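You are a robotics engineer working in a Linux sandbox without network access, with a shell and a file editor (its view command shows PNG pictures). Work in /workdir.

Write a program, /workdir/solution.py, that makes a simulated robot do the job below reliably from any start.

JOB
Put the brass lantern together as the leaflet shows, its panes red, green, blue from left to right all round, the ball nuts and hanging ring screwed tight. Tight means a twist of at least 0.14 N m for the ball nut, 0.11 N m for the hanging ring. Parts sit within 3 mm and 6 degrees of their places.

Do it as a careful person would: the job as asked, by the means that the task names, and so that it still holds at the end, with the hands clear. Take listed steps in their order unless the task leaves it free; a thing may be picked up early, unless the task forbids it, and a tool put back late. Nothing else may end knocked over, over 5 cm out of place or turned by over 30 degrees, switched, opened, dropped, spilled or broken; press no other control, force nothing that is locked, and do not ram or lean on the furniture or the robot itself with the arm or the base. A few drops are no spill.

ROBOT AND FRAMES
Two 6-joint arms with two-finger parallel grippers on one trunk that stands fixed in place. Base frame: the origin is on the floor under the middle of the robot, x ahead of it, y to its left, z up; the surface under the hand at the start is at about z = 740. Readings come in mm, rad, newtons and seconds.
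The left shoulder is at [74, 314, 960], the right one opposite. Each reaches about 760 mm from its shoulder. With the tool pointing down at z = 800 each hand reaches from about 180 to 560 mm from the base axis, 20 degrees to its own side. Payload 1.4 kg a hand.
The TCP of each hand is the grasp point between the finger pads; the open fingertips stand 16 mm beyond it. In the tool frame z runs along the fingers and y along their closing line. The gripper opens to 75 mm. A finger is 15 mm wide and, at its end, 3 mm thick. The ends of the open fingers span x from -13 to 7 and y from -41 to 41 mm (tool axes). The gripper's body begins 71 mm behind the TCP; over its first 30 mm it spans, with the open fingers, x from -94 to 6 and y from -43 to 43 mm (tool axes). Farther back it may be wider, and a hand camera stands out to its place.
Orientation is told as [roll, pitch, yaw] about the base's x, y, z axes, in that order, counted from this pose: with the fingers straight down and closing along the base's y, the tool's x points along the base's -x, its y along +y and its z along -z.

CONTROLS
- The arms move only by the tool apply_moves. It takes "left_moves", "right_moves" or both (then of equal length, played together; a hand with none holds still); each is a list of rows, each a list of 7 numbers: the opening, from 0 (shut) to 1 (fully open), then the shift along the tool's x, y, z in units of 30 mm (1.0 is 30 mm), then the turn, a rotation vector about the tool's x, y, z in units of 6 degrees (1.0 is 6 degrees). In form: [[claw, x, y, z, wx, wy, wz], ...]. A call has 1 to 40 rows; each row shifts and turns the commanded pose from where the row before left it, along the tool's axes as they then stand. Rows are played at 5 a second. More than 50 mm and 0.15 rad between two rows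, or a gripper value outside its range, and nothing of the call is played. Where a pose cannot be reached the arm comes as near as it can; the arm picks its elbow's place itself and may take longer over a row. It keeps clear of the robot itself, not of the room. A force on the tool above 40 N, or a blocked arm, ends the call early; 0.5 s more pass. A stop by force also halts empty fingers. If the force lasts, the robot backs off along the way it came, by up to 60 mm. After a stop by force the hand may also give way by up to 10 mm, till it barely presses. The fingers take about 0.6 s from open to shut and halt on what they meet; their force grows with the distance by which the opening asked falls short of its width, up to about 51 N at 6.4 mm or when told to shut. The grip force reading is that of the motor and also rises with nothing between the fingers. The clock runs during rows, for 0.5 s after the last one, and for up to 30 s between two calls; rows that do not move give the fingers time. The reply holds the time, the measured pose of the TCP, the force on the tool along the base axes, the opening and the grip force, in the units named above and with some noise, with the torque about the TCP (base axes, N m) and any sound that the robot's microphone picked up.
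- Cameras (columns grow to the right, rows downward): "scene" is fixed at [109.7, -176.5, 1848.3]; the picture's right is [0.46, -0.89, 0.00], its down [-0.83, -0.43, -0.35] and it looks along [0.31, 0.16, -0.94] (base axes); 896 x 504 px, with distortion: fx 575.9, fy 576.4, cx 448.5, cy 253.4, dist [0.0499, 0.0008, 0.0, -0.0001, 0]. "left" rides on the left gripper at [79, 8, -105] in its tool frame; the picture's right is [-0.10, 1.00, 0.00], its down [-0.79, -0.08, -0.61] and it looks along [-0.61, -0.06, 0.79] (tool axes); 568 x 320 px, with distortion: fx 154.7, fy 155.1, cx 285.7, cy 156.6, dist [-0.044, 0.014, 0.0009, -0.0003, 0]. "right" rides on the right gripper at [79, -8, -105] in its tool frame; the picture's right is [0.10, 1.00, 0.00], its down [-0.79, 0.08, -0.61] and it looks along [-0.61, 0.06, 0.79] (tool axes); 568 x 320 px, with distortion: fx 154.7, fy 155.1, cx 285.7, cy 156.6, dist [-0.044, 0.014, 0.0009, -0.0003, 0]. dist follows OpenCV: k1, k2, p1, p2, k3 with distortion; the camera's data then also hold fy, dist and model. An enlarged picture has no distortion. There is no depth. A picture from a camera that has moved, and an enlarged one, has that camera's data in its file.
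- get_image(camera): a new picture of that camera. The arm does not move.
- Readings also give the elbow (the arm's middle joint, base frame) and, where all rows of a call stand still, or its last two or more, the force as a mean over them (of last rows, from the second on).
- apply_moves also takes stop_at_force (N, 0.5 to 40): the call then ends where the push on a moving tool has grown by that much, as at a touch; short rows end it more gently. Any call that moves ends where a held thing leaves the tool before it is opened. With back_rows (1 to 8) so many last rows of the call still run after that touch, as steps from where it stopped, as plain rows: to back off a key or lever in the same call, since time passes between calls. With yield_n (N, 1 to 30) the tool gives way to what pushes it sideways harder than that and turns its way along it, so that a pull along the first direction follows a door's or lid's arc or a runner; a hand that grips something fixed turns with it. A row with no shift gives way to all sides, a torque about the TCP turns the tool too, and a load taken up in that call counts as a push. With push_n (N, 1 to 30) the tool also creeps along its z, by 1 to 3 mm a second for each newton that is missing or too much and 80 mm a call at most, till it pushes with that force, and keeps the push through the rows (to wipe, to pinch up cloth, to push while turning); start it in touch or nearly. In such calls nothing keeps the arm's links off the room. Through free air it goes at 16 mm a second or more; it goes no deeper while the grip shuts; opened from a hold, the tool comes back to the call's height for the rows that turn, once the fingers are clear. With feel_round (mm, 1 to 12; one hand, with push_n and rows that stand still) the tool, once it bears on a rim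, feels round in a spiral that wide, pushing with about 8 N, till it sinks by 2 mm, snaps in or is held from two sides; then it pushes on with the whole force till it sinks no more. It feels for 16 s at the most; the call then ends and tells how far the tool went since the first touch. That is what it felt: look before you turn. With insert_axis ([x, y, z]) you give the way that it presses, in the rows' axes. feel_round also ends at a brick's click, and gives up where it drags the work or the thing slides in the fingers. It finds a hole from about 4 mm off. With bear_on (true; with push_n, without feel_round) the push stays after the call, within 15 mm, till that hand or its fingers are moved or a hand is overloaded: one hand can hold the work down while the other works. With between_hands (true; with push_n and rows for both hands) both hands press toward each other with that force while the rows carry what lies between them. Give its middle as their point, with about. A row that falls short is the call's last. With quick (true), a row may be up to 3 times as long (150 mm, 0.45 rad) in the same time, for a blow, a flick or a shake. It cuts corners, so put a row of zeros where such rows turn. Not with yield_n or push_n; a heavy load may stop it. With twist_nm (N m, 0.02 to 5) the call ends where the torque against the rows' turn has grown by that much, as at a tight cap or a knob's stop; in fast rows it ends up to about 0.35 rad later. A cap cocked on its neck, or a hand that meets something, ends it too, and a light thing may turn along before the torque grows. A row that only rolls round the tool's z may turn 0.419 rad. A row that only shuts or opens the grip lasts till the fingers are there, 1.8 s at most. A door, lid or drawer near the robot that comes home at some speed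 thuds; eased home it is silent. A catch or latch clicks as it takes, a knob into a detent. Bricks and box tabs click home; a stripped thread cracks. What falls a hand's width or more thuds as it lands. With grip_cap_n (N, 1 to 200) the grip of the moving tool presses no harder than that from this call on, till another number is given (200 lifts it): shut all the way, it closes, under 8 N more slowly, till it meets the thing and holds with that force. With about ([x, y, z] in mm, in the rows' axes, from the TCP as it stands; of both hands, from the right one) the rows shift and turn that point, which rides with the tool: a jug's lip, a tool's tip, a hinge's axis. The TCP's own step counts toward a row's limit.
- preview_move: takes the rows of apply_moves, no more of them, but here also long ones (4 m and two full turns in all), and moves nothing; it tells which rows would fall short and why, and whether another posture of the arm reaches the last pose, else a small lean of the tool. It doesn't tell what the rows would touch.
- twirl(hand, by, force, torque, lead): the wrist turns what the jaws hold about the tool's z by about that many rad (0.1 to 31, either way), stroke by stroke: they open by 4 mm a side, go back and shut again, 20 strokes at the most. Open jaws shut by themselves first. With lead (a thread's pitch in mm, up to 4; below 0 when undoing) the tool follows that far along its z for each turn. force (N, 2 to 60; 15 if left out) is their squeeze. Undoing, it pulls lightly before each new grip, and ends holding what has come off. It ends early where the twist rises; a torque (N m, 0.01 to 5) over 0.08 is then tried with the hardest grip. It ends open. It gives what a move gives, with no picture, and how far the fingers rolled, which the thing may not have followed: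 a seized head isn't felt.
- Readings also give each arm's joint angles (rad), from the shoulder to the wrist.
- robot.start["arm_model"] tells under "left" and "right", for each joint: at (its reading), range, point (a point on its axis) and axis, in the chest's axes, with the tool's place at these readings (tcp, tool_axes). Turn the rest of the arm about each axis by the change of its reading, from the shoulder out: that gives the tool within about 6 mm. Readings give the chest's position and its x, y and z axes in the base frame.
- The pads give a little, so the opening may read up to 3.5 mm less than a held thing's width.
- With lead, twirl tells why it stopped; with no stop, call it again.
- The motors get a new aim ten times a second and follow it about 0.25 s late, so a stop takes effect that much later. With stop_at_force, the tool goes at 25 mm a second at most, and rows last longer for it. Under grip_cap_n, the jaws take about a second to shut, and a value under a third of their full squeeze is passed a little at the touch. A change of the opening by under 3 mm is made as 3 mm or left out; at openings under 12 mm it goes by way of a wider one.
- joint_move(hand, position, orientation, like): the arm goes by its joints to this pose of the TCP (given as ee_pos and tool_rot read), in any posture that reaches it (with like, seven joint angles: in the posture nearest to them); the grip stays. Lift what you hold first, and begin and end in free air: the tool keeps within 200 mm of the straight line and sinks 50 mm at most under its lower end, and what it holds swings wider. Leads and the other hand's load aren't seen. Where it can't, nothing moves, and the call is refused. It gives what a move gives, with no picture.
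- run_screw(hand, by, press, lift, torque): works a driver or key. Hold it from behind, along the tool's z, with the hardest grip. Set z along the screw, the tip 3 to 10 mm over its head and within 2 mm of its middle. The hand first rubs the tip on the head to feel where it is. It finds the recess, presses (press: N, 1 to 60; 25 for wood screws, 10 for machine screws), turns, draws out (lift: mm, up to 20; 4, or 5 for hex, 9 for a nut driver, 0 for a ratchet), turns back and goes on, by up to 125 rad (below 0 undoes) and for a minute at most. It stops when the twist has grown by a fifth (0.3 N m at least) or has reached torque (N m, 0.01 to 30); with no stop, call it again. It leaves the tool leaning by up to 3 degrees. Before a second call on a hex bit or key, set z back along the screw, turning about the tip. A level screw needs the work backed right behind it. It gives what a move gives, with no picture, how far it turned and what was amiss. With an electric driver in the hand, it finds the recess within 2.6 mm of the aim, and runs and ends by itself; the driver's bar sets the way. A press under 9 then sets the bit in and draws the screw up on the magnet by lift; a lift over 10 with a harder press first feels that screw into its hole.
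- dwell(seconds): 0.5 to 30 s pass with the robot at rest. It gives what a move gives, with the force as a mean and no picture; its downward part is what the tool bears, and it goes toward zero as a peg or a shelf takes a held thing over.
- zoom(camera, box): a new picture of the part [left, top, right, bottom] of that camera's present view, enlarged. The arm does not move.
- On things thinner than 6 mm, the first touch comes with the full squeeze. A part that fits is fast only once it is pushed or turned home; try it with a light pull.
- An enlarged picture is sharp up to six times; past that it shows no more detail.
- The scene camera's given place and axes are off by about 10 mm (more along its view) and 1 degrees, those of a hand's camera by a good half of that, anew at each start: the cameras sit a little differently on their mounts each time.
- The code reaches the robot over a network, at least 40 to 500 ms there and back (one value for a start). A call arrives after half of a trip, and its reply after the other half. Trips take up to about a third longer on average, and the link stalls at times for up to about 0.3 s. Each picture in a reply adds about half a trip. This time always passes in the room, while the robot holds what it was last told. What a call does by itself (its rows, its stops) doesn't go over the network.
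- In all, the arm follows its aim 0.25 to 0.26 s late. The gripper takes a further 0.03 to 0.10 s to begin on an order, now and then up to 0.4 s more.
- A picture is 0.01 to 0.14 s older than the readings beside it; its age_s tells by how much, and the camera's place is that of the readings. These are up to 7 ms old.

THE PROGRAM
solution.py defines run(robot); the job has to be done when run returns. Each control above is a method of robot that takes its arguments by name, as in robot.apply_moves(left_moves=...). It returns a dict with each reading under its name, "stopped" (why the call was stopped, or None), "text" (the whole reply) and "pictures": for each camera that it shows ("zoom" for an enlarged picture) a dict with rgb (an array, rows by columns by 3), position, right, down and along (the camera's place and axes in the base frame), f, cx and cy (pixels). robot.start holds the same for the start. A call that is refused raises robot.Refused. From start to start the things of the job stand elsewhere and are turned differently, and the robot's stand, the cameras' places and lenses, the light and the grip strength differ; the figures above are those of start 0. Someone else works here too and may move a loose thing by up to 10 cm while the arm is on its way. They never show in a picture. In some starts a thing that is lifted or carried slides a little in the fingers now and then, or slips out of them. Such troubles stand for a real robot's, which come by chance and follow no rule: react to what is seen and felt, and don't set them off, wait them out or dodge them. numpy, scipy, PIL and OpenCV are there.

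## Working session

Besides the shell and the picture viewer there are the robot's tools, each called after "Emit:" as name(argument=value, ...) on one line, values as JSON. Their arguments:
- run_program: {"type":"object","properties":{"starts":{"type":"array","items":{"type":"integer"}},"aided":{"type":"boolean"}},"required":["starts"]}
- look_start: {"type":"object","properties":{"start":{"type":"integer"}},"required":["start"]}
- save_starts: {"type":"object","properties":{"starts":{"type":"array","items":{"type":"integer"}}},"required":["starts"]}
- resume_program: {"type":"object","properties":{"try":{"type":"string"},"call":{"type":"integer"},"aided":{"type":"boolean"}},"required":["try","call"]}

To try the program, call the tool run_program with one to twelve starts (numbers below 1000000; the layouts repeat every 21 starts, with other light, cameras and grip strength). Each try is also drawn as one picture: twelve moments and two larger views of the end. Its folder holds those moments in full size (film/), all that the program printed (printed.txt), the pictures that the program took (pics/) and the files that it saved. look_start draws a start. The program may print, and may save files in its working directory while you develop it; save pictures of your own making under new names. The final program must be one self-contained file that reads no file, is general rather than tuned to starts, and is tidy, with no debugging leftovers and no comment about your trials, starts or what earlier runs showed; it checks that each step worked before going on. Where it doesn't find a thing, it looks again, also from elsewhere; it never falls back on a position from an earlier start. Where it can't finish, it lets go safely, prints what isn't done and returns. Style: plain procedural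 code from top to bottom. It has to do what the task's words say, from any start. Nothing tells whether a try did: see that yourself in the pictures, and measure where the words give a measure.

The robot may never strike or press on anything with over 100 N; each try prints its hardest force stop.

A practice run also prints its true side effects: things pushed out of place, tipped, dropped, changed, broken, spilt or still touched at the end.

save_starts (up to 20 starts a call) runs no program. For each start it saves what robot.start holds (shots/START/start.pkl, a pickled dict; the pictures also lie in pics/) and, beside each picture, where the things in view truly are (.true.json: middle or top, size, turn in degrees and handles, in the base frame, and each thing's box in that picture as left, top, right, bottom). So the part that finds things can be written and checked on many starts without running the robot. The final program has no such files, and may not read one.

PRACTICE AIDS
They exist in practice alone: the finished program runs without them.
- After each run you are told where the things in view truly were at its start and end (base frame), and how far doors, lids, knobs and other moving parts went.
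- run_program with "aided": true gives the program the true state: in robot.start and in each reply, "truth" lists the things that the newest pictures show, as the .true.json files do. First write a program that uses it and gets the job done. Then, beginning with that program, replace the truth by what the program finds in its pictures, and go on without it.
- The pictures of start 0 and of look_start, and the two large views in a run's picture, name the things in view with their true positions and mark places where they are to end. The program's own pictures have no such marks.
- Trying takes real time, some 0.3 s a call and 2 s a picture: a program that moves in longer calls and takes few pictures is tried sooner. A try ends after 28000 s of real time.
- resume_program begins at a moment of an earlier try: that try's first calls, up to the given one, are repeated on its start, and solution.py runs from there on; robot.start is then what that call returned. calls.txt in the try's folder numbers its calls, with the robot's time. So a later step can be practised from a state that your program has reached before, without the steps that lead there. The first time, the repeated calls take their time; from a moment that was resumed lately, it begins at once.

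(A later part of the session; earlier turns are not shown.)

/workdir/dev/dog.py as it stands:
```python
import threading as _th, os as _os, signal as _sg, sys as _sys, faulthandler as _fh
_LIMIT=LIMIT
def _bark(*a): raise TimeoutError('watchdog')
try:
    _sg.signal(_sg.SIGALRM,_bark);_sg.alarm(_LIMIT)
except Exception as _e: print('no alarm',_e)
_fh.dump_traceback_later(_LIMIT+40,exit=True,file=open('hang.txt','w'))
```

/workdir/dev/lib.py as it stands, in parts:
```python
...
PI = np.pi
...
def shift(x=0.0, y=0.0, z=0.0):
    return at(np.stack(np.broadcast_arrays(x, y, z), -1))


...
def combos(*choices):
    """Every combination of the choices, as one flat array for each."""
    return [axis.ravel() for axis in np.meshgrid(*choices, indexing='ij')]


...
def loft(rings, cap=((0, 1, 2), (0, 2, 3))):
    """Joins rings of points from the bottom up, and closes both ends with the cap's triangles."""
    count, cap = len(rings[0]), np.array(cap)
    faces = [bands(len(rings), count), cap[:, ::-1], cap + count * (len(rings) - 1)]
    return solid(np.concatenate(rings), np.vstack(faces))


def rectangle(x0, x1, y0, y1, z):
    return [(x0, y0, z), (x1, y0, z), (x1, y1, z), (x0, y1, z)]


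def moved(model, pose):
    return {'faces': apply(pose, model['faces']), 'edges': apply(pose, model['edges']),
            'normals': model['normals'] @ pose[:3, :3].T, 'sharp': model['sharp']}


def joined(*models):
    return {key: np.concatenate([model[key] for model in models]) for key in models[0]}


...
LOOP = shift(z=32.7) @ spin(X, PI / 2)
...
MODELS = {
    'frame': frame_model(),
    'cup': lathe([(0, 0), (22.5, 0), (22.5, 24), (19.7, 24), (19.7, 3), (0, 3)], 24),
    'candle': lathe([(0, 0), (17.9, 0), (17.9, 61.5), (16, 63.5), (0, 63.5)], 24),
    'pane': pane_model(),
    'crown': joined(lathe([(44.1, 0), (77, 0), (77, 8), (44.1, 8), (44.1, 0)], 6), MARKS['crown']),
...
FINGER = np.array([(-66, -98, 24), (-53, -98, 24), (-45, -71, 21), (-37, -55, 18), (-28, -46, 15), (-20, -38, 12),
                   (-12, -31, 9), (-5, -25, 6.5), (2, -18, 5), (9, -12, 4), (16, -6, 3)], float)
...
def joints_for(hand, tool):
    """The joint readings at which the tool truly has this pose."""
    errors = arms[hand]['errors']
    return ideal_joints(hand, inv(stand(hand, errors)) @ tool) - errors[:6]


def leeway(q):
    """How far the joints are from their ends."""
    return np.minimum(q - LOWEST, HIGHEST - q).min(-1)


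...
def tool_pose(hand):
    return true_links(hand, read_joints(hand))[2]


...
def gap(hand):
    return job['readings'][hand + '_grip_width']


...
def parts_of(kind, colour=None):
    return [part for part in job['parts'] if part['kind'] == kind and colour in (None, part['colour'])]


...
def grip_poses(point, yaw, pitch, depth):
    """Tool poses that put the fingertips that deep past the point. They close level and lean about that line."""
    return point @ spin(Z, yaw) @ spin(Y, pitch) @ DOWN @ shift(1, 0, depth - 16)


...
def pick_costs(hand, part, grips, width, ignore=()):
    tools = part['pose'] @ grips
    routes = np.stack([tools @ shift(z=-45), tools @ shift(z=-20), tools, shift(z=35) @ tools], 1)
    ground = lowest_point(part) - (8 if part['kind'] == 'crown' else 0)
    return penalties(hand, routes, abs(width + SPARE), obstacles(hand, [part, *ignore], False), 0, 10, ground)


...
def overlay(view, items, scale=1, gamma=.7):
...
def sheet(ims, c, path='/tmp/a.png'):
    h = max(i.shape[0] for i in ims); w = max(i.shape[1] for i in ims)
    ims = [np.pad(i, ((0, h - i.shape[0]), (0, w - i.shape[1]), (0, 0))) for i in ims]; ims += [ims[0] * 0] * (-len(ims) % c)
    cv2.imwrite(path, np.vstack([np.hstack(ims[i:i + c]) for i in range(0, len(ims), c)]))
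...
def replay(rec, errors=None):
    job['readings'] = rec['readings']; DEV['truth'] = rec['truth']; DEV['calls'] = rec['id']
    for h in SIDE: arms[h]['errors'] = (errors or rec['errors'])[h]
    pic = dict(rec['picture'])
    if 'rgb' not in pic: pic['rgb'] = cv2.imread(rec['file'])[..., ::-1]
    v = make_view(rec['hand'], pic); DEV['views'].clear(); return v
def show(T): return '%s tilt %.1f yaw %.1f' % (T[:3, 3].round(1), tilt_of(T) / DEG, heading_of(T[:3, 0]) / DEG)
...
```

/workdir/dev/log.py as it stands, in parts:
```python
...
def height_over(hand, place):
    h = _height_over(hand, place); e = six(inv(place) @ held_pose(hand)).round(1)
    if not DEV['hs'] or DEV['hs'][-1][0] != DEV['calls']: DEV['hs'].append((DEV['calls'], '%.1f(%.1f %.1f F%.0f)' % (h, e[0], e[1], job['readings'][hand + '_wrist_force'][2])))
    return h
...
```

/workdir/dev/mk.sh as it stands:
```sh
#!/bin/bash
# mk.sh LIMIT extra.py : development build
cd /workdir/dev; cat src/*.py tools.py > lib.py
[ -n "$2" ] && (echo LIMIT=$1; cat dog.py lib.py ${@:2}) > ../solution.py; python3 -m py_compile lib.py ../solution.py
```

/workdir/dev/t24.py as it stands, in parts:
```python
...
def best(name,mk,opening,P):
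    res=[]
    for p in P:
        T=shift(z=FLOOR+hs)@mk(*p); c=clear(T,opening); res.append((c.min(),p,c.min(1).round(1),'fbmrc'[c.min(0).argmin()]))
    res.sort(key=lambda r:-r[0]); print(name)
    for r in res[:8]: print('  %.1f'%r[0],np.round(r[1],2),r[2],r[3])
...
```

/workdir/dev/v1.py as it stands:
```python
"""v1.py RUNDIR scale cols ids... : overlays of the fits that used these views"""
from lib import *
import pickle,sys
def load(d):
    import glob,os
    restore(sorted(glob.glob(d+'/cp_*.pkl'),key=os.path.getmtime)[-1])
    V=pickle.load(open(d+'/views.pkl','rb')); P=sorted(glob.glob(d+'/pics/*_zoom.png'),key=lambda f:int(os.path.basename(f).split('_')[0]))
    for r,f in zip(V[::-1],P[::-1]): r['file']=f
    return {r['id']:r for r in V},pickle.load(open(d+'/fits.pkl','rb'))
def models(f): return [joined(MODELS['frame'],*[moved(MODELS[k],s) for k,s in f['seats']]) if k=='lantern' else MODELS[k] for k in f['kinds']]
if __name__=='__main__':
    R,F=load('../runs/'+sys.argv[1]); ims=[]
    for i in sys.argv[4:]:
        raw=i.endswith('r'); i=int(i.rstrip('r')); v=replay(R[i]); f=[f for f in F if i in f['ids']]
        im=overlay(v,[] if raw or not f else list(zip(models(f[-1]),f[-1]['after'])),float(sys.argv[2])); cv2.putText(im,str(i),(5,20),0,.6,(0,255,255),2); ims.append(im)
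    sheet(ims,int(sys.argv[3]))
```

```bash
cd /workdir/dev; cat mock.py; cat > /tmp/q.py <<'E'
import json,glob
for s in range(20):
    f=sorted(glob.glob('/workdir/shots/%d/pics/*scene.true.json'%s)) or glob.glob('/workdir/shots/%d/**/*scene*.true.json'%s,recursive=True)
    T=json.load(open(f[0])); T=T if isinstance(T,list) else T.get('things',T)
    print(s,[(t['name'][:4],[round(x) for x in t['centre']],t.get('tilt'),t.get('yaw'),[round(x) for x in t['size']]) for t in T if t['name'] in('hanging ring',)], [(t['name'][8:14],[round(x) for x in t['centre']],[round(x) for x in t['size']]) for t in T if 'rack' in t['name']])
E
python3 /tmp/q.py
```

```text
"""planning-only dry run: ideal arm with errors, vision replaced by the truth"""
import sys,json,glob,pickle,time,traceback
import lib
from lib import *
class Bot:
    def __init__(s,start):
        s.start=start; s.r={k:v for k,v in start.items() if k not in('pictures','arm_model')}; s.r.update(text='',stopped=None); s.pose={}
    def apply_moves(s,left_moves=None,right_moves=None,**o):
        for h,m in (('left',left_moves),('right',right_moves)):
            if m:
                job['readings']=s.r; T=read_pose(h)
                for row in m:
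                    assert norm(row[1:4])*30<=50 and norm(row[4:])*6*DEG<=(.45 if o.get('quick') else .15),row
                    T=T@twist(np.array(row[1:])*np.repeat([30,6*DEG],3))
                s.r=dict(s.r); s.r[h+'_ee_pos']=T[:3,3]; s.r[h+'_tool_rot']=Rotation.from_matrix((T@inv(DOWN))[:3,:3]).as_euler('xyz')
                s.r[h+'_grip_width']=(m[-1][0]*75 or W['w']) if W['w']>0 or abs(m[-1][0]*75+W['w']-8)>.1 else -W['w']; s.r[h+'_moment']=[0,0,.35]; s.r['t']+=len(m)*.2+.7
        return s.r
    def twirl(s,**o): return s.r
W={'w':0}
def truth(n):
    T={}
    for f in glob.glob(f'../shots/{n}/pics/*.true.json'):
        d=json.load(open(f)); d=d if isinstance(d,list) else d['things']
        for t in d: T[(t['name'],tuple(t['centre']))]=t
    return list(T.values())
def fake_fit(views,bodies,*a,**k):
    for b in bodies:b['score']=.6;b['scores']=[.6,.6];b['pose']=b['pose'].copy()
_grasp=lib.grasp
def grasp(hand,part,grip,width):
    if part['kind']=='pane' and abs(grip[2,1])>.01: log('skew%.0f'%(grip[2,1]/DEG))
    W['w']=width; r=_grasp(hand,part,grip,width)
    if not r: log('GRASP-FAIL',part['kind'])
    return r
LOG=[]
def log(*a): LOG.append(' '.join(str(x) for x in a))
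def wrap(name):
    f=getattr(lib,name)
    def g(*a,**k):
        r=f(*a,**k)
        if r is False or (r is None and name in('bring_over','plan')): log(name+'-FAIL',a[0],W.get('kind'))
        elif name in('stand_up',): log('up%.0f'%(tilt_of(a[1]['pose'])/DEG))
        elif name=='pull_frame': log('pull',job['frame']['pose'][:2,3].round())
        return r
    setattr(lib,name,g)
for n in('stand_up','take_viewpoint','bring_over','pull_frame','plan'): wrap(n)
def match(views,part,*a,**k):
    P=part['pose']
    if 0.05<tilt_of(P)<0.6 and P[2,3]<748 : P=shift(*P[:2,3],TABLE)@spin(Z,heading_of(P[:3,0]))
    return {'pose':P,'score':.6}
lib.fit=fake_fit; lib.snap=lambda *a:{}; lib.others_masked=lambda v,p:v; lib.match=match; lib.grasp=grasp; lib.shift_to_edges=lambda *a:np.zeros(3)
lib.sight_frame=lambda h,c:lib.take_viewpoint(h,middle_of(job['frame']),280,unit(shoulder(h)[:3,3]-middle_of(job['frame']))+Z*.6,.6)
_inst=lib.install
def inst(part,seat):
    W['kind']=part['kind']; log('|'+part['kind'][:2])
    try:_inst(part,seat)
    except RuntimeError as e:
        log('ERROR',e,middle_of(part).round()); part['seat']=seat
        for h in SIDE: arms[h]['part']=None
lib.install=inst
import os
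if os.environ.get('ONLY'):
    _in=lib.install_next
    def in2(kind,seat,colour=None):
        if kind in os.environ['ONLY']: return _in(kind,seat,colour)
        next(p for p in parts_of(kind,colour) if 'seat' not in p)['seat']=seat
    lib.install_next=in2
def dry(n,seed):
    rnd=np.random.default_rng(seed+100*n); st=pickle.load(open(f'../shots/{n}/start.pkl','rb')); job.clear(); LOG.clear()
    set_up(Bot(st)); t0=time.time()
    for h in SIDE: arms[h]['errors']=rnd.normal(size=18)*ERROR_SIZES*.4; arms[h]['errors'][3]=rnd.choice([-4.5,-2,2,4.5])*DEG
    T=truth(n); cols=['red','green','red','blue','green','blue']; inv_={v:k for k,v in NAMES.items()}
    T.sort(key=lambda t:(t['name']!='lantern frame',t['centre'][0],t['centre'][1]))
    for t in T:
        k=inv_.get(t['name'])
        if not k: continue
        R=spin(Z,rnd.uniform(0,2*PI))@spin(Y,t['tilt']*DEG)@spin(Z,PI/2) if t['tilt']>3 else spin(Z,t['yaw']*DEG)
        P=at(t['centre'])@R@shift(z=-HEIGHT[k]/2)
        if k=='frame': job['frame']['pose']=on_table(*t['centre'][:2],t['yaw']*DEG); job['parts'].append(job['frame'])
        else: job['parts'].append(dict(kind=k,colour=cols.pop(0) if k=='pane' else 'brass',pose=P))
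    try:
        job['room']=[]
        for h in SIDE: park(h)
        map_room(); fetch_frame(); assemble()
    except Exception: log(traceback.format_exc()[-600:])
    print(n,'q4',[round(arms[h]['errors'][3]/DEG) for h in SIDE],' '.join(LOG),'sim %.0f cpu %.0f'%(job['readings']['t'],time.time()-t0),flush=True)
if __name__=='__main__':
    for n in sys.argv[2:]: dry(int(n),int(sys.argv[1]))
0 [('hang', [545, 516, 751], 90, 66.0, [39, 22, 52])] []
1 [('hang', [581, 463, 751], 89, -16.0, [39, 22, 52])] []
2 [('hang', [569, 378, 755], 104, 145.0, [39, 22, 52])] []
3 [('hang', [554, 462, 753], 111, -146.0, [39, 22, 52])] []
4 [('hang', [509, 435, 756], 103, -9.0, [39, 22, 52])] []
5 [('hang', [525, 435, 774], 0, -90.0, [39, 22, 52])] []
6 [('hang', [547, 454, 756], 103, 84.0, [39, 22, 52])] []
7 [('hang', [525, 535, 774], 0, -90.0, [39, 22, 52])] []
8 [('hang', [529, 515, 752], 116, 178.0, [39, 22, 52])] []
9 [('hang', [552, 485, 756], 103, 26.0, [39, 22, 52])] []
10 [('hang', [554, 366, 756], 103, 17.0, [39, 22, 52])] [('k boar', [545, 230, 754], [360, 160, 28])]
11 [('hang', [548, 415, 751], 90, 61.0, [39, 22, 52])] []
12 [('hang', [540, 339, 756], 103, -7.0, [39, 22, 52])] []
13 [('hang', [565, 481, 755], 102, 144.0, [39, 22, 52])] []
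14 [('hang', [567, 425, 749], 93, -69.0, [39, 22, 52])] [('k boar', [495, 230, 754], [360, 160, 28])]
15 [('hang', [534, 410, 752], 116, -172.0, [39, 22, 52])] []
16 [('hang', [563, 420, 754], 99, -78.0, [39, 22, 52])] []
17 [('hang', [546, 470, 749], 96, 91.0, [39, 22, 52])] []
18 [('hang', [541, 466, 756], 103, -5.0, [39, 22, 52])] []
19 [('hang', [525, 335, 774], 0, -90.0, [39, 22, 52])] []
```

```bash
cd /workdir/runs; for d in 010* 014* 012* 013*; do echo $d $(grep -o '^\[[0-9]* [0-9]*s r[0-9]*[^]]*\]' $d/printed.txt | tail -1) $(ls -l --time-style=+%H:%M:%S $d/views.pkl $d/printed.txt| awk '{print $6}'); done; cat ../dev/ed.py
```

```text
010_start0 [218 384s r474 c40] 03:26:01 03:26:01
010_start2 [302 591s r818 c45] 03:31:44 03:31:44
010_start3 [201 405s r483 c39] 03:26:08 03:26:08
010_start5 [232 432s r556 c40] 03:27:22 03:27:22
014_start0 [972 1581s r1703 c91] 04:45:30 04:45:30
014_start2 [478 896s r836 c60] 04:31:02 04:31:02
012_start0 [340 597s r591 c2] 03:52:12 03:52:12
013_start5 [346 570s r653 c8] 04:11:19 04:11:19
def sub(f,a,b):
    f='/workdir/dev/src/'+{'1':'10_geometry','2':'20_models','3':'30_arm','4':'40_plan','5':'50_vision','6':'60_find','7':'70_grip','8':'80_build','9':'90_main'}[str(f)]+'.py'
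    s=open(f).read(); assert s.count(a)==1,(f,a,s.count(a)); open(f,'w').write(s.replace(a,b))
```

```bash
cd /workdir/dev; bash mk.sh; cat > t27.py <<'E'
from v1 import *
R,F=load('../runs/015_start24')
ring=parts_of('ring')[0]; print(show(ring['pose']), ring['pose'][:3,:3].round(2))
fs=[f for f in F if f['kinds']==['ring']]
for f in fs[-4:]: print(f['ids'],f['scores'],show(f['after'][0]),f['after'][0][2,:3].round(2))
ims=[]
for i in fs[-1]['ids']:
    v=replay(R[i]); best=max([f for f in fs if i in f['ids']],key=lambda f:f['scores'][0]); ims.append(overlay(v,[(MODELS['ring'],best['after'][0])],1.1))
sheet(ims,2)
ring['pose']=best['after'][0]; part=ring; hand='left'
for height,width in ((LOOP[2,3],36),(4.5,21.5)):
    yaw,pitch=combos([-PI/2,PI/2],np.arange(-2.5,2.51,.1)); grips=grip_poses(shift(z=height),yaw,pitch,4); tools=part['pose']@grips
    u=(tools[:,2,2]<-.5); c=pick_costs(hand,part,grips,width)
    q=joints_for(hand,tools)
    for k in np.flatnonzero(u): print(height,'%.1f %.1f'%(yaw[k],pitch[k]),tools[k,:3,2].round(2),'lee %.2f'%leeway(q[k]),q[k].round(2),c[k].round(2))
E
rm -f /tmp/a.png; python3 t27.py
```

```text
[565.  446.2 758.1] tilt 106.0 yaw -143.6 [[-0.71  0.17 -0.68]
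 [-0.53  0.51  0.68]
 [ 0.46  0.84 -0.28]]
[44, 46, 48, 50] [np.float64(0.611021489238546)] [565.  446.2 758.1] tilt 106.0 yaw -143.6 [ 0.46  0.84 -0.28]
[847, 849] [np.float64(0.5940608146235178)] [566.3 445.9 760.9] tilt 111.4 yaw -147.9 [ 0.38  0.85 -0.37]
[847, 849] [np.float64(0.4414565921483551)] [572.  450.1 755.6] tilt 99.4 yaw -129.2 [ 0.45  0.88 -0.16]
[847, 849] [np.float64(0.5906326788079832)] [566.4 445.9 760.7] tilt 111.3 yaw -147.8 [ 0.38  0.85 -0.36]
32.7 -1.6 -2.5 [-0.55  0.25 -0.8 ] lee -0.39 [-0.28  1.55  0.22  1.86  1.95  1.89] inf
32.7 -1.6 -2.4 [-0.51  0.16 -0.84] lee -0.36 [-0.31  1.54  0.22  1.83  1.87  1.86] inf
32.7 -1.6 -2.3 [-0.48  0.08 -0.88] lee -0.34 [-0.34  1.54  0.22  1.81  1.79  1.82] inf
32.7 -1.6 -2.2 [-0.43 -0.01 -0.9 ] lee -0.33 [-0.37  1.54  0.22  1.78  1.7   1.79] inf
32.7 -1.6 -2.1 [-0.39 -0.1  -0.92] lee -0.33 [-0.4   1.54  0.22  1.76  1.62  1.76] inf
32.7 -1.6 -2.0 [-0.34 -0.18 -0.92] lee -0.33 [-0.44  1.54  0.22  1.75  1.53  1.73] inf
32.7 -1.6 -1.9 [-0.28 -0.27 -0.92] lee -0.33 [-0.47  1.55  0.22  1.73  1.44  1.7 ] inf
32.7 -1.6 -1.8 [-0.23 -0.35 -0.91] lee -0.33 [-0.5   1.56  0.22  1.72  1.36  1.68] inf
32.7 -1.6 -1.7 [-0.17 -0.43 -0.89] lee -0.33 [-0.52  1.57  0.22  1.7   1.27  1.65] inf
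32.7 -1.6 -1.6 [-0.11 -0.5  -0.86] lee -0.33 [-0.55  1.59  0.22  1.69  1.18  1.63] inf
32.7 -1.6 -1.5 [-0.04 -0.57 -0.82] lee -0.33 [-0.58  1.6   0.22  1.68  1.09  1.6 ] inf
32.7 -1.6 -1.4 [ 0.02 -0.63 -0.77] lee -0.33 [-0.6   1.63  0.22  1.68  1.    1.57] inf
32.7 -1.6 -1.3 [ 0.08 -0.69 -0.72] lee -0.33 [-0.62  1.65  0.22  1.67  0.91  1.55] inf
32.7 -1.6 -1.2 [ 0.14 -0.74 -0.66] lee -0.33 [-0.64  1.68  0.22  1.67  0.82  1.52] inf
32.7 -1.6 -1.1 [ 0.2  -0.78 -0.59] lee -0.33 [-0.66  1.71  0.22  1.67  0.72  1.48] inf
32.7 -1.6 -1.0 [ 0.26 -0.82 -0.52] lee -0.33 [-0.68  1.74  0.22  1.68  0.63  1.45] inf
32.7 1.6 1.0 [ 0.26 -0.82 -0.52] lee -0.33 [-0.58  1.61  0.22  1.69  0.59 -1.56] inf
32.7 1.6 1.1 [ 0.2  -0.78 -0.59] lee -0.33 [-0.56  1.59  0.22  1.68  0.68 -1.52] inf
32.7 1.6 1.2 [ 0.14 -0.74 -0.66] lee -0.33 [-0.53  1.57  0.22  1.68  0.77 -1.48] inf
32.7 1.6 1.3 [ 0.08 -0.69 -0.72] lee -0.33 [-0.5   1.56  0.22  1.68  0.86 -1.45] inf
32.7 1.6 1.4 [ 0.02 -0.63 -0.77] lee -0.33 [-0.47  1.55  0.22  1.68  0.95 -1.43] inf
32.7 1.6 1.5 [-0.04 -0.57 -0.82] lee -0.33 [-0.44  1.54  0.22  1.68  1.04 -1.4 ] inf
32.7 1.6 1.6 [-0.11 -0.5  -0.86] lee -0.33 [-0.41  1.53  0.22  1.69  1.13 -1.38] inf
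32.7 1.6 1.7 [-0.17 -0.43 -0.89] lee -0.33 [-0.38  1.53  0.22  1.7   1.22 -1.35] inf
32.7 1.6 1.8 [-0.23 -0.35 -0.91] lee -0.33 [-0.35  1.53  0.22  1.71  1.3  -1.33] inf
32.7 1.6 1.9 [-0.28 -0.27 -0.92] lee -0.33 [-0.32  1.54  0.22  1.72  1.39 -1.3 ] inf
32.7 1.6 2.0 [-0.34 -0.18 -0.92] lee -0.33 [-0.29  1.54  0.22  1.74  1.47 -1.28] inf
32.7 1.6 2.1 [-0.39 -0.1  -0.92] lee -0.33 [-0.26  1.55  0.22  1.75  1.56 -1.25] inf
32.7 1.6 2.2 [-0.43 -0.01 -0.9 ] lee -0.33 [-0.23  1.57  0.22  1.77  1.64 -1.23] inf
32.7 1.6 2.3 [-0.48  0.08 -0.88] lee -0.33 [-0.21  1.58  0.22  1.79  1.73 -1.2 ] inf
32.7 1.6 2.4 [-0.51  0.16 -0.84] lee -0.34 [-0.18  1.6   0.22  1.81  1.81 -1.17] inf
32.7 1.6 2.5 [-0.55  0.25 -0.8 ] lee -0.37 [-0.16  1.62  0.22  1.84  1.89 -1.13] inf
4.5 -1.6 -2.5 [-0.55  0.25 -0.8 ] lee -0.42 [-0.24  1.54  0.22  1.89  1.93  1.93] inf
4.5 -1.6 -2.4 [-0.51  0.16 -0.84] lee -0.39 [-0.27  1.53  0.22  1.86  1.85  1.89] inf
4.5 -1.6 -2.3 [-0.48  0.08 -0.88] lee -0.36 [-0.3   1.52  0.22  1.83  1.77  1.86] inf
4.5 -1.6 -2.2 [-0.43 -0.01 -0.9 ] lee -0.34 [-0.33  1.52  0.22  1.81  1.69  1.83] inf
4.5 -1.6 -2.1 [-0.39 -0.1  -0.92] lee -0.33 [-0.36  1.52  0.22  1.78  1.6   1.8 ] inf
4.5 -1.6 -2.0 [-0.34 -0.18 -0.92] lee -0.33 [-0.39  1.52  0.22  1.76  1.51  1.77] inf
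4.5 -1.6 -1.9 [-0.28 -0.27 -0.92] lee -0.33 [-0.42  1.53  0.22  1.74  1.43  1.74] inf
4.5 -1.6 -1.8 [-0.23 -0.35 -0.91] lee -0.33 [-0.45  1.54  0.22  1.73  1.34  1.72] inf
4.5 -1.6 -1.7 [-0.17 -0.43 -0.89] lee -0.33 [-0.48  1.55  0.22  1.71  1.25  1.7 ] inf
4.5 -1.6 -1.6 [-0.11 -0.5  -0.86] lee -0.33 [-0.51  1.57  0.22  1.69  1.16  1.67] inf
4.5 -1.6 -1.5 [-0.04 -0.57 -0.82] lee -0.33 [-0.53  1.59  0.22  1.68  1.07  1.65] inf
4.5 -1.6 -1.4 [ 0.02 -0.63 -0.77] lee -0.33 [-0.55  1.61  0.22  1.67  0.98  1.62] inf
4.5 -1.6 -1.3 [ 0.08 -0.69 -0.72] lee -0.33 [-0.58  1.63  0.22  1.66  0.89  1.6 ] inf
4.5 -1.6 -1.2 [ 0.14 -0.74 -0.66] lee -0.33 [-0.6   1.66  0.22  1.65  0.8   1.58] inf
4.5 -1.6 -1.1 [ 0.2  -0.78 -0.59] lee -0.33 [-0.61  1.68  0.22  1.65  0.7   1.55] inf
4.5 -1.6 -1.0 [ 0.26 -0.82 -0.52] lee -0.33 [-0.63  1.72  0.22  1.64  0.61  1.52] inf
4.5 1.6 1.0 [ 0.26 -0.82 -0.52] lee -0.33 [-0.54  1.59  0.22  1.65  0.57 -1.48] inf
4.5 1.6 1.1 [ 0.2  -0.78 -0.59] lee -0.33 [-0.51  1.57  0.22  1.65  0.66 -1.45] inf
4.5 1.6 1.2 [ 0.14 -0.74 -0.66] lee -0.33 [-0.49  1.55  0.22  1.65  0.75 -1.42] inf
4.5 1.6 1.3 [ 0.08 -0.69 -0.72] lee -0.33 [-0.46  1.54  0.22  1.66  0.85 -1.4 ] inf
4.5 1.6 1.4 [ 0.02 -0.63 -0.77] lee -0.33 [-0.43  1.53  0.22  1.67  0.94 -1.38] inf
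4.5 1.6 1.5 [-0.04 -0.57 -0.82] lee -0.33 [-0.4   1.52  0.22  1.68  1.02 -1.35] inf
4.5 1.6 1.6 [-0.11 -0.5  -0.86] lee -0.33 [-0.37  1.52  0.22  1.69  1.11 -1.33] inf
4.5 1.6 1.7 [-0.17 -0.43 -0.89] lee -0.33 [-0.34  1.51  0.22  1.7   1.2  -1.31] inf
4.5 1.6 1.8 [-0.23 -0.35 -0.91] lee -0.33 [-0.31  1.52  0.22  1.72  1.29 -1.29] inf
4.5 1.6 1.9 [-0.28 -0.27 -0.92] lee -0.33 [-0.28  1.52  0.22  1.73  1.37 -1.27] inf
4.5 1.6 2.0 [-0.34 -0.18 -0.92] lee -0.33 [-0.25  1.53  0.22  1.75  1.46 -1.24] inf
4.5 1.6 2.1 [-0.39 -0.1  -0.92] lee -0.33 [-0.22  1.54  0.22  1.77  1.54 -1.22] inf
4.5 1.6 2.2 [-0.43 -0.01 -0.9 ] lee -0.33 [-0.2   1.55  0.22  1.79  1.63 -1.19] inf
4.5 1.6 2.3 [-0.48  0.08 -0.88] lee -0.34 [-0.17  1.57  0.22  1.81  1.71 -1.16] inf
4.5 1.6 2.4 [-0.51  0.16 -0.84] lee -0.36 [-0.15  1.58  0.22  1.83  1.79 -1.13] inf
4.5 1.6 2.5 [-0.55  0.25 -0.8 ] lee -0.39 [-0.12  1.6   0.22  1.86  1.87 -1.1 ] inf
```

View /tmp/a.png

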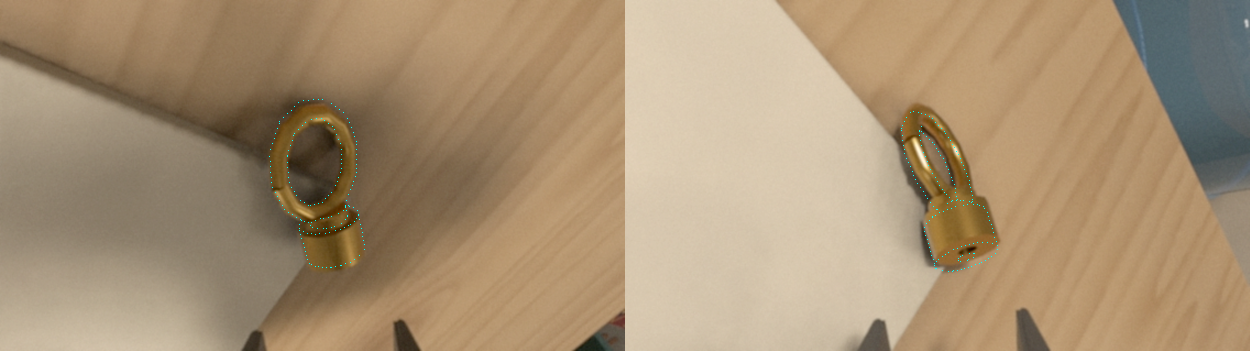

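```bash
cd /workdir/runs; for d in 014_start0 014_start2 015_start24 012_start0 013_start5; do echo $d; grep -h "^left\|^right" $d/printed.txt; grep -h "grasp [lr] \|grip change" $d/printed.txt | grep -v frame | sed 's/^\[[^]]*\] //; s/nudge.*fit//' | awk '/^grasp/{a=$2" "$3" "$5" "$NF; n=0} /steer/{if(n++==0) print "   ",a,"|",$4,$5,$6,$7,$8,$9}'; done
```

```text
014_start0
left [-0.41  0.3   0.02  0.06  0.87 -1.46] [ 1.16  0.08 -0.83] [1.09 2.6  0.79]
right [-0.22  0.25  0.58 -2.49 -2.21 -0.5 ] [-1.16 -0.08  2.15] [1.65 1.44 0.14]
     | grip change [-1.6 1.7 -2.2 3.4
014_start2
left [-0.91  0.77 -0.04  4.34 -1.39 -0.54] [ 9.56  1.82 -4.75] [ 3.26 -3.27  2.77]
right [ 0.58  0.21  0.28 -2.76 -0.78 -0.48] [-9.56 -1.82  2.07] [ 2.5  -4.54  7.58]
     | grip change [-4.2 -0.8 -3.5 -0.9
015_start24
left 0.5 0.4 0.9 0.8 0.8 -2.0 | -2.6 -1.0 0.6 | 3.5 2.2 -1.3
right 0.0 0.6 -0.0 3.5 1.3 -0.2 | 2.6 1.0 -2.2 | 0.6 1.5 -3.4
    r cup 31.3 p16 | -3.9 -0.2 -2.7 -0.0 0.0 -0.0
    r candle 35.1 p18 | -0.1 -2.9 -0.9 -0.1 1.9 -0.0
    l pane 4.2 p18 | -0.9 1.7 5.1 0.5 0.0 -1.1
    l pane 4.2 p17 | 1.2 -2.1 2.2 -0.3 0.6 -2.0
    l pane 4.2 p18 | 1.5 -1.9 4.5 -0.2 -0.3 -1.3
    l pane 4.2 p23 | -0.5 -1.8 1.3 -0.8 0.4 -0.3
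    l pane 4.2 p5 | -0.9 -1.1 -0.5 -0.4 -1.8 -1.0
    l pane 4.2 p17 | 0.9 -2.4 3.0 -0.4 0.6 -2.1
    r crown 27.9 p1 | -1.5 0.2 -2.1 1.2 0.5 -0.1
    l nut 20.6 p2 | -1.1 1.1 1.1 0.8 0.9 0.0
    l nut 20.8 p2 | -1.0 1.0 0.9 0.2 0.5 -0.0
    l nut 20.6 p2 | -1.2 0.8 1.4 -0.2 0.8 0.0
    r dome 20.8 p29 | -1.6 -0.4 0.3 0.1 0.3 0.5
012_start0
013_start5
     | grip change [ 1.5 -0. -3.7
```

```bash
cd /workdir/runs; grep -n "grasp\|GRASP\|lift\|grip change\|heard\|SEATED\|Stopped\|located" 014_start2/printed.txt | cut -c1-170 | sed -n 1,60p; grep -n "gap" 014_start0/printed.txt | grep cup | cut -c1-150; grep -h "cup" 01[0-2]*/printed.txt | grep -i "gap" | cut -c1-200
```

```text
1:[60 142s r130 c23] grasp right frame True gap 24.2 sc [0.59 0.59] moved [ 0.2 -1.4  0.   0.3 -0.1 -0.2] pitch 40
4:[88 197s r175 c27] grasp right frame True gap 24.0 sc [0.67 0.66] moved [0.3 2.5 0.9 0.6 0.2 0.5] pitch 18
6:[103 230s r200 c28] grasp left frame True gap 24.0 sc [0.65 0.65] moved [ 0.4  0.7 -1.4  0.3 -0.2  0.1] pitch 40
8:[118 268s r227 c30] grasp right frame True gap 24.0 sc [0.65 0.65] moved [-4.7 -1.3  0.3  0.3 -0.1 -0.4] pitch 58
10:[134 301s r250 c32] grasp left frame True gap 24.2 sc [0.67 0.66] moved [ 2.7 -2.6 -0.8 -0.   0.  -0.5] pitch 29
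16:[161 367s r299 c38] located cup [ 453.5 -212.6  748.3] tilt 1.3 yaw -2.3 sc 0.60
17:[169 382s r310 c38] grasp right cup True gap 31.5 sc [0.61 0.62] moved [-1.3  0.8  1.3  0.2  0.   0. ] pitch 16
18:[170 384s r311 c38] failed: lift right from pick_for
19:[173 387s r314 c38] located cup [ 451.  -211.7  748.2] tilt 1.4 yaw 3.4 sc 0.61
20:[179 400s r325 c38] grasp right cup True gap 32.2 sc [0.61 0.63] moved [ 0.4 -1.3  1.6  0.3 -0.2  0. ] pitch 16
21:[189 417s r346 c39] steer cup 136 grip change [-4.2 -0.8 -3.5 -0.9  4.  -0. ] 
24:[195 424s r355 c40] steer cup 50 grip change [-0.3 -1.2 -0.1 -1.7  0.1 -0. ] 
27:[210 437s r376 c41] steer cup 11 grip change [ 0.3 -0.2  0.9 -2.6  0.5 -0. ] FAILED
43:[218 460s r402 c42] located candle [ 541.3 -211.3  748.8] tilt 0.9 yaw 2.1 sc 0.59
44:[225 473s r411 c42] grasp right candle True gap 35.0 sc [0.57 0.59] moved [-0.6  1.2  0.6  0.5  0.3 -0. ] pitch 23
45:[232 486s r426 c43] steer candle 134 grip change [-0.1  0.2 -0.1 -0.4  0.4 -0. ] 
47:[241 496s r441 c44] steer candle 26 grip change [-0.2 -0.8  0.1 -0.6  0.2  0. ] 
53:[247 505s r451 c44] NOT SEATED candle [ 2.2  0.4 -2.2 -0.8 -0.3 -0. ] [0.67 0.6 ]
64:[318 635s r563 c51] located pane [541.4 252.1 742.2] tilt 3.6 yaw 87.0 sc 0.64
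65:[325 646s r570 c51] grasp left pane True gap 4.2 sc [0.43 0.53] moved [ 5.   0.9  1.9 -1.1  0.9  1.9] pitch 10
66:[345 672s r611 c52] steer pane 116 grip change [ 7.5  4.9 -1.5  2.2  2.3 -5.4] FAILED
82:[353 692s r628 c53] located pane [453.2 262.3 739.9] tilt 3.1 yaw 89.5 sc 0.56
83:[359 702s r636 c53] grasp left pane True gap 4.2 sc [0.59 0.55] moved [ 3.3  7.4  2.2  1.3 -0.9  0.3] pitch 5
84:[369 718s r657 c54] steer pane 116 grip change [ 1.1 -0.9  5.9  0.   2.3 -0.1] 
89:[385 743s r688 c54] steer pane 116 grip change [-0.2  0.2  0.   0.1 -0.1 -0. ] 
94:[398 765s r715 c55] steer pane 116 grip change [-0.1  0.   0.1 -0.   0.1 -0. ] 
98:[412 785s r740 c55] NOT SEATED pane [-4.1  0.9 -0.1  0.9 -0.7 -1.3] [0.68 0.66]
13:[149 299s r259 c38] grasp right cup True gap 31.7 sc [0.59 0.61] moved [-0.5  1.6  0.1 -0.6 -0.8 -0. ] pitch 15
[166 326s r339 c37] grasp right cup True gap 44.6 sc [0.57 0.6 ] moved [-0.1  1.8  0.7 -0.5 -0.4  0. ] pitch 27
```

```bash
cd /workdir/dev; cat t24.py; echo; cat t18.py | head -40; rm -f /tmp/a.png; python3 v1.py 015_start24 1.1 2 151r 160r 152r 164r
```

```text
from t18 import *
hs=np.array([2,6,12,20,30,45,60.])
def best(name,mk,opening,P):
    res=[]
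    for p in P:
        T=shift(z=FLOOR+hs)@mk(*p); c=clear(T,opening); res.append((c.min(),p,c.min(1).round(1),'fbmrc'[c.min(0).argmin()]))
    res.sort(key=lambda r:-r[0]); print(name)
    for r in res[:8]: print('  %.1f'%r[0],np.round(r[1],2),r[2],r[3])
import itertools
for depth in (5,7,10):
  best('inner depth %d'%depth,lambda y,p,o:grip_poses(shift(z=24),y*DEG,p,depth)@shift(o),31.7,list(itertools.product(range(0,120,5),np.arange(-.8,.5,.05),[0])))
best('wall',lambda y,p,s:spin(Z,y*DEG)@grip_poses(shift(0,21.1*s,24),0,p,5),3,list(itertools.product(range(0,120,5),np.arange(-.8,.5,.05),[1])))
best('wall open',lambda y,p,s:spin(Z,y*DEG)@grip_poses(shift(0,21.1*s,24),0,p,5),8,list(itertools.product(range(0,120,5),np.arange(-.8,.5,.05),[1])))
best('closed',lambda y,p,s:spin(Z,y*DEG)@grip_poses(shift(0,0,24),0,p,5),0,list(itertools.product(range(0,120,5),np.arange(-.8,.5,.05),[1])))
for y in (0,60):
  for p in (-.15,-.2,-.25,-.3,-.35,-.4):
    print(y,p,clear(shift(z=FLOOR+hs)@grip_poses(shift(z=24),y*DEG,p,6)@shift(1),31.7).min(1).round(1))

from lib import *
# post sample points: tops and edges
jaw = apply(SIDES[0], [(61.1, -21.15, 0), (58, -21.15, 0), (52, -21.15, 0), (49, -21.15, 0)])
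sec = np.vstack([[70.55,0,0], jaw, [56.6,0,0], jaw[::-1]*(1,-1,1),[70.55,0,0]])
sec = np.vstack([np.linspace(a,b,5) for a,b in zip(sec,sec[1:])]+[[(63,0,0)]])
P=np.vstack([apply(c,sec+Z*z) for c in CORNERS for z in (140,134,126,116,104,90)]+[apply(s,[(3*np.cos(a),3*np.sin(a),z) for a in around(8) for z in (145,150,156)]) for s in STUDS])
def clear(tools,opening,T=24,cross=-66):
    p=apply(inv(tools),P); x,y,z=p[...,0],abs(p[...,1]),p[...,2]; h=opening/2
    reach=np.interp(z,FINGER[:,0],FINGER[:,1]); th=np.interp(z,FINGER[:,0],FINGER[:,2])*T/24
    def d(*c):
        c=np.stack(c); return norm(np.maximum(c,0),axis=0)+np.minimum(c.max(0),0)
    f=d(np.maximum(x-7.5,(reach-x)*.7),np.maximum(h-y,y-h-th),np.maximum(z-16,-66-z))
    b=d(np.maximum(x-6,-94-x),y-43,np.maximum(z-cross,-92-z))
    m=d(np.hypot(x+44,y)-29,z+90)
    r=d(np.hypot(z+123,y)-5,np.maximum(x-90,-20-x))
    c=np.sqrt((x-85)**2+(y-8)**2+(z+118)**2)-19
    return np.stack([f,b,m,r,c],-1).min(-2)
data=[(0,-.2,17),(0,-.35,28),(0,-.5,45),(30,-.2,39),(30,-.35,21),(30,-.5,27),(60,-.2,16),(60,-.35,32),(60,-.5,45),(90,-.2,37),(90,-.35,21),(90,-.5,27),(15,-.2,35),(15,-.35,28),(15,-.5,46)]
hs=np.arange(60,-10,-1.)
if __name__=='__main__':
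  for T in (22,24,26,28):
    out=[]
    for hd,p,h in data:
        c=clear(shift(z=FLOOR+hs)@grip_poses(shift(z=20),(hd+180)*DEG,p,4),45,T)
        k=(c.min(1)<0).argmax(); out.append('%d/%d%s'%(hs[k] if c.min()<0 else -99,h,'fbmrc'[c[k].argmin()]))
    print(T,' '.join(out))
```

View /tmp/a.png

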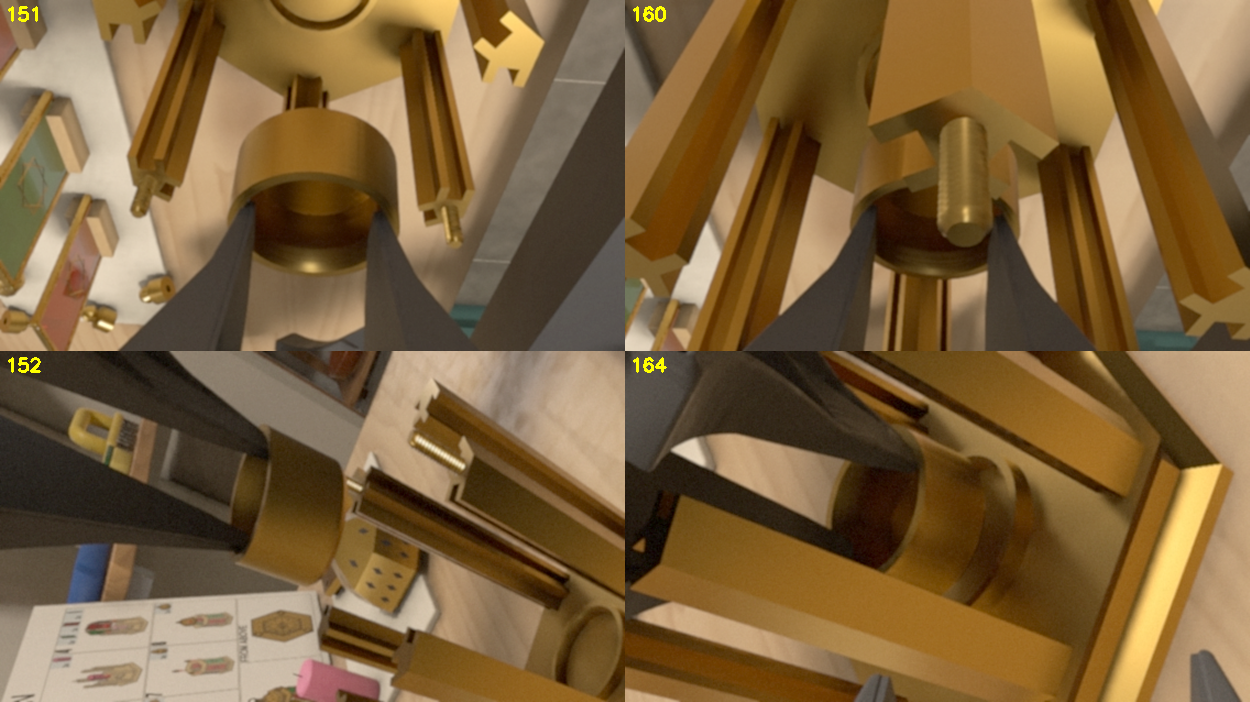

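```bash
cd /workdir/dev; cat > t28.py <<'E'
from v1 import *
R,F=load('../runs/015_start24')
FM=loft([rectangle(x,7.5,0,t,z) for z,x,t in FINGER])
def fingers(g): return joined(moved(FM,shift(y=g/2)), {**(m:=moved(FM,shift(y=g/2))),'faces':m['faces'][:,::-1]*(1,-1,1),'edges':m['edges']*(1,-1,1),'normals':m['normals']*(1,-1,1)})
ims=[]
for i,h in [tuple(a.split(':')) for a in sys.argv[1:]]:
    v=replay(R[int(i)]); v['blinds']=v['blinds'][:0]; h={'r':'right','l':'left'}[h]
    ims.append(overlay(v,[(fingers(gap(h)+.5),tool_pose(h))],1.1,.45))
sheet(ims,2)
E
rm -f /tmp/a.png; python3 t28.py 151:r 152:r 142:r 192:r 849:l 843:r
```

```text
(no output)
```

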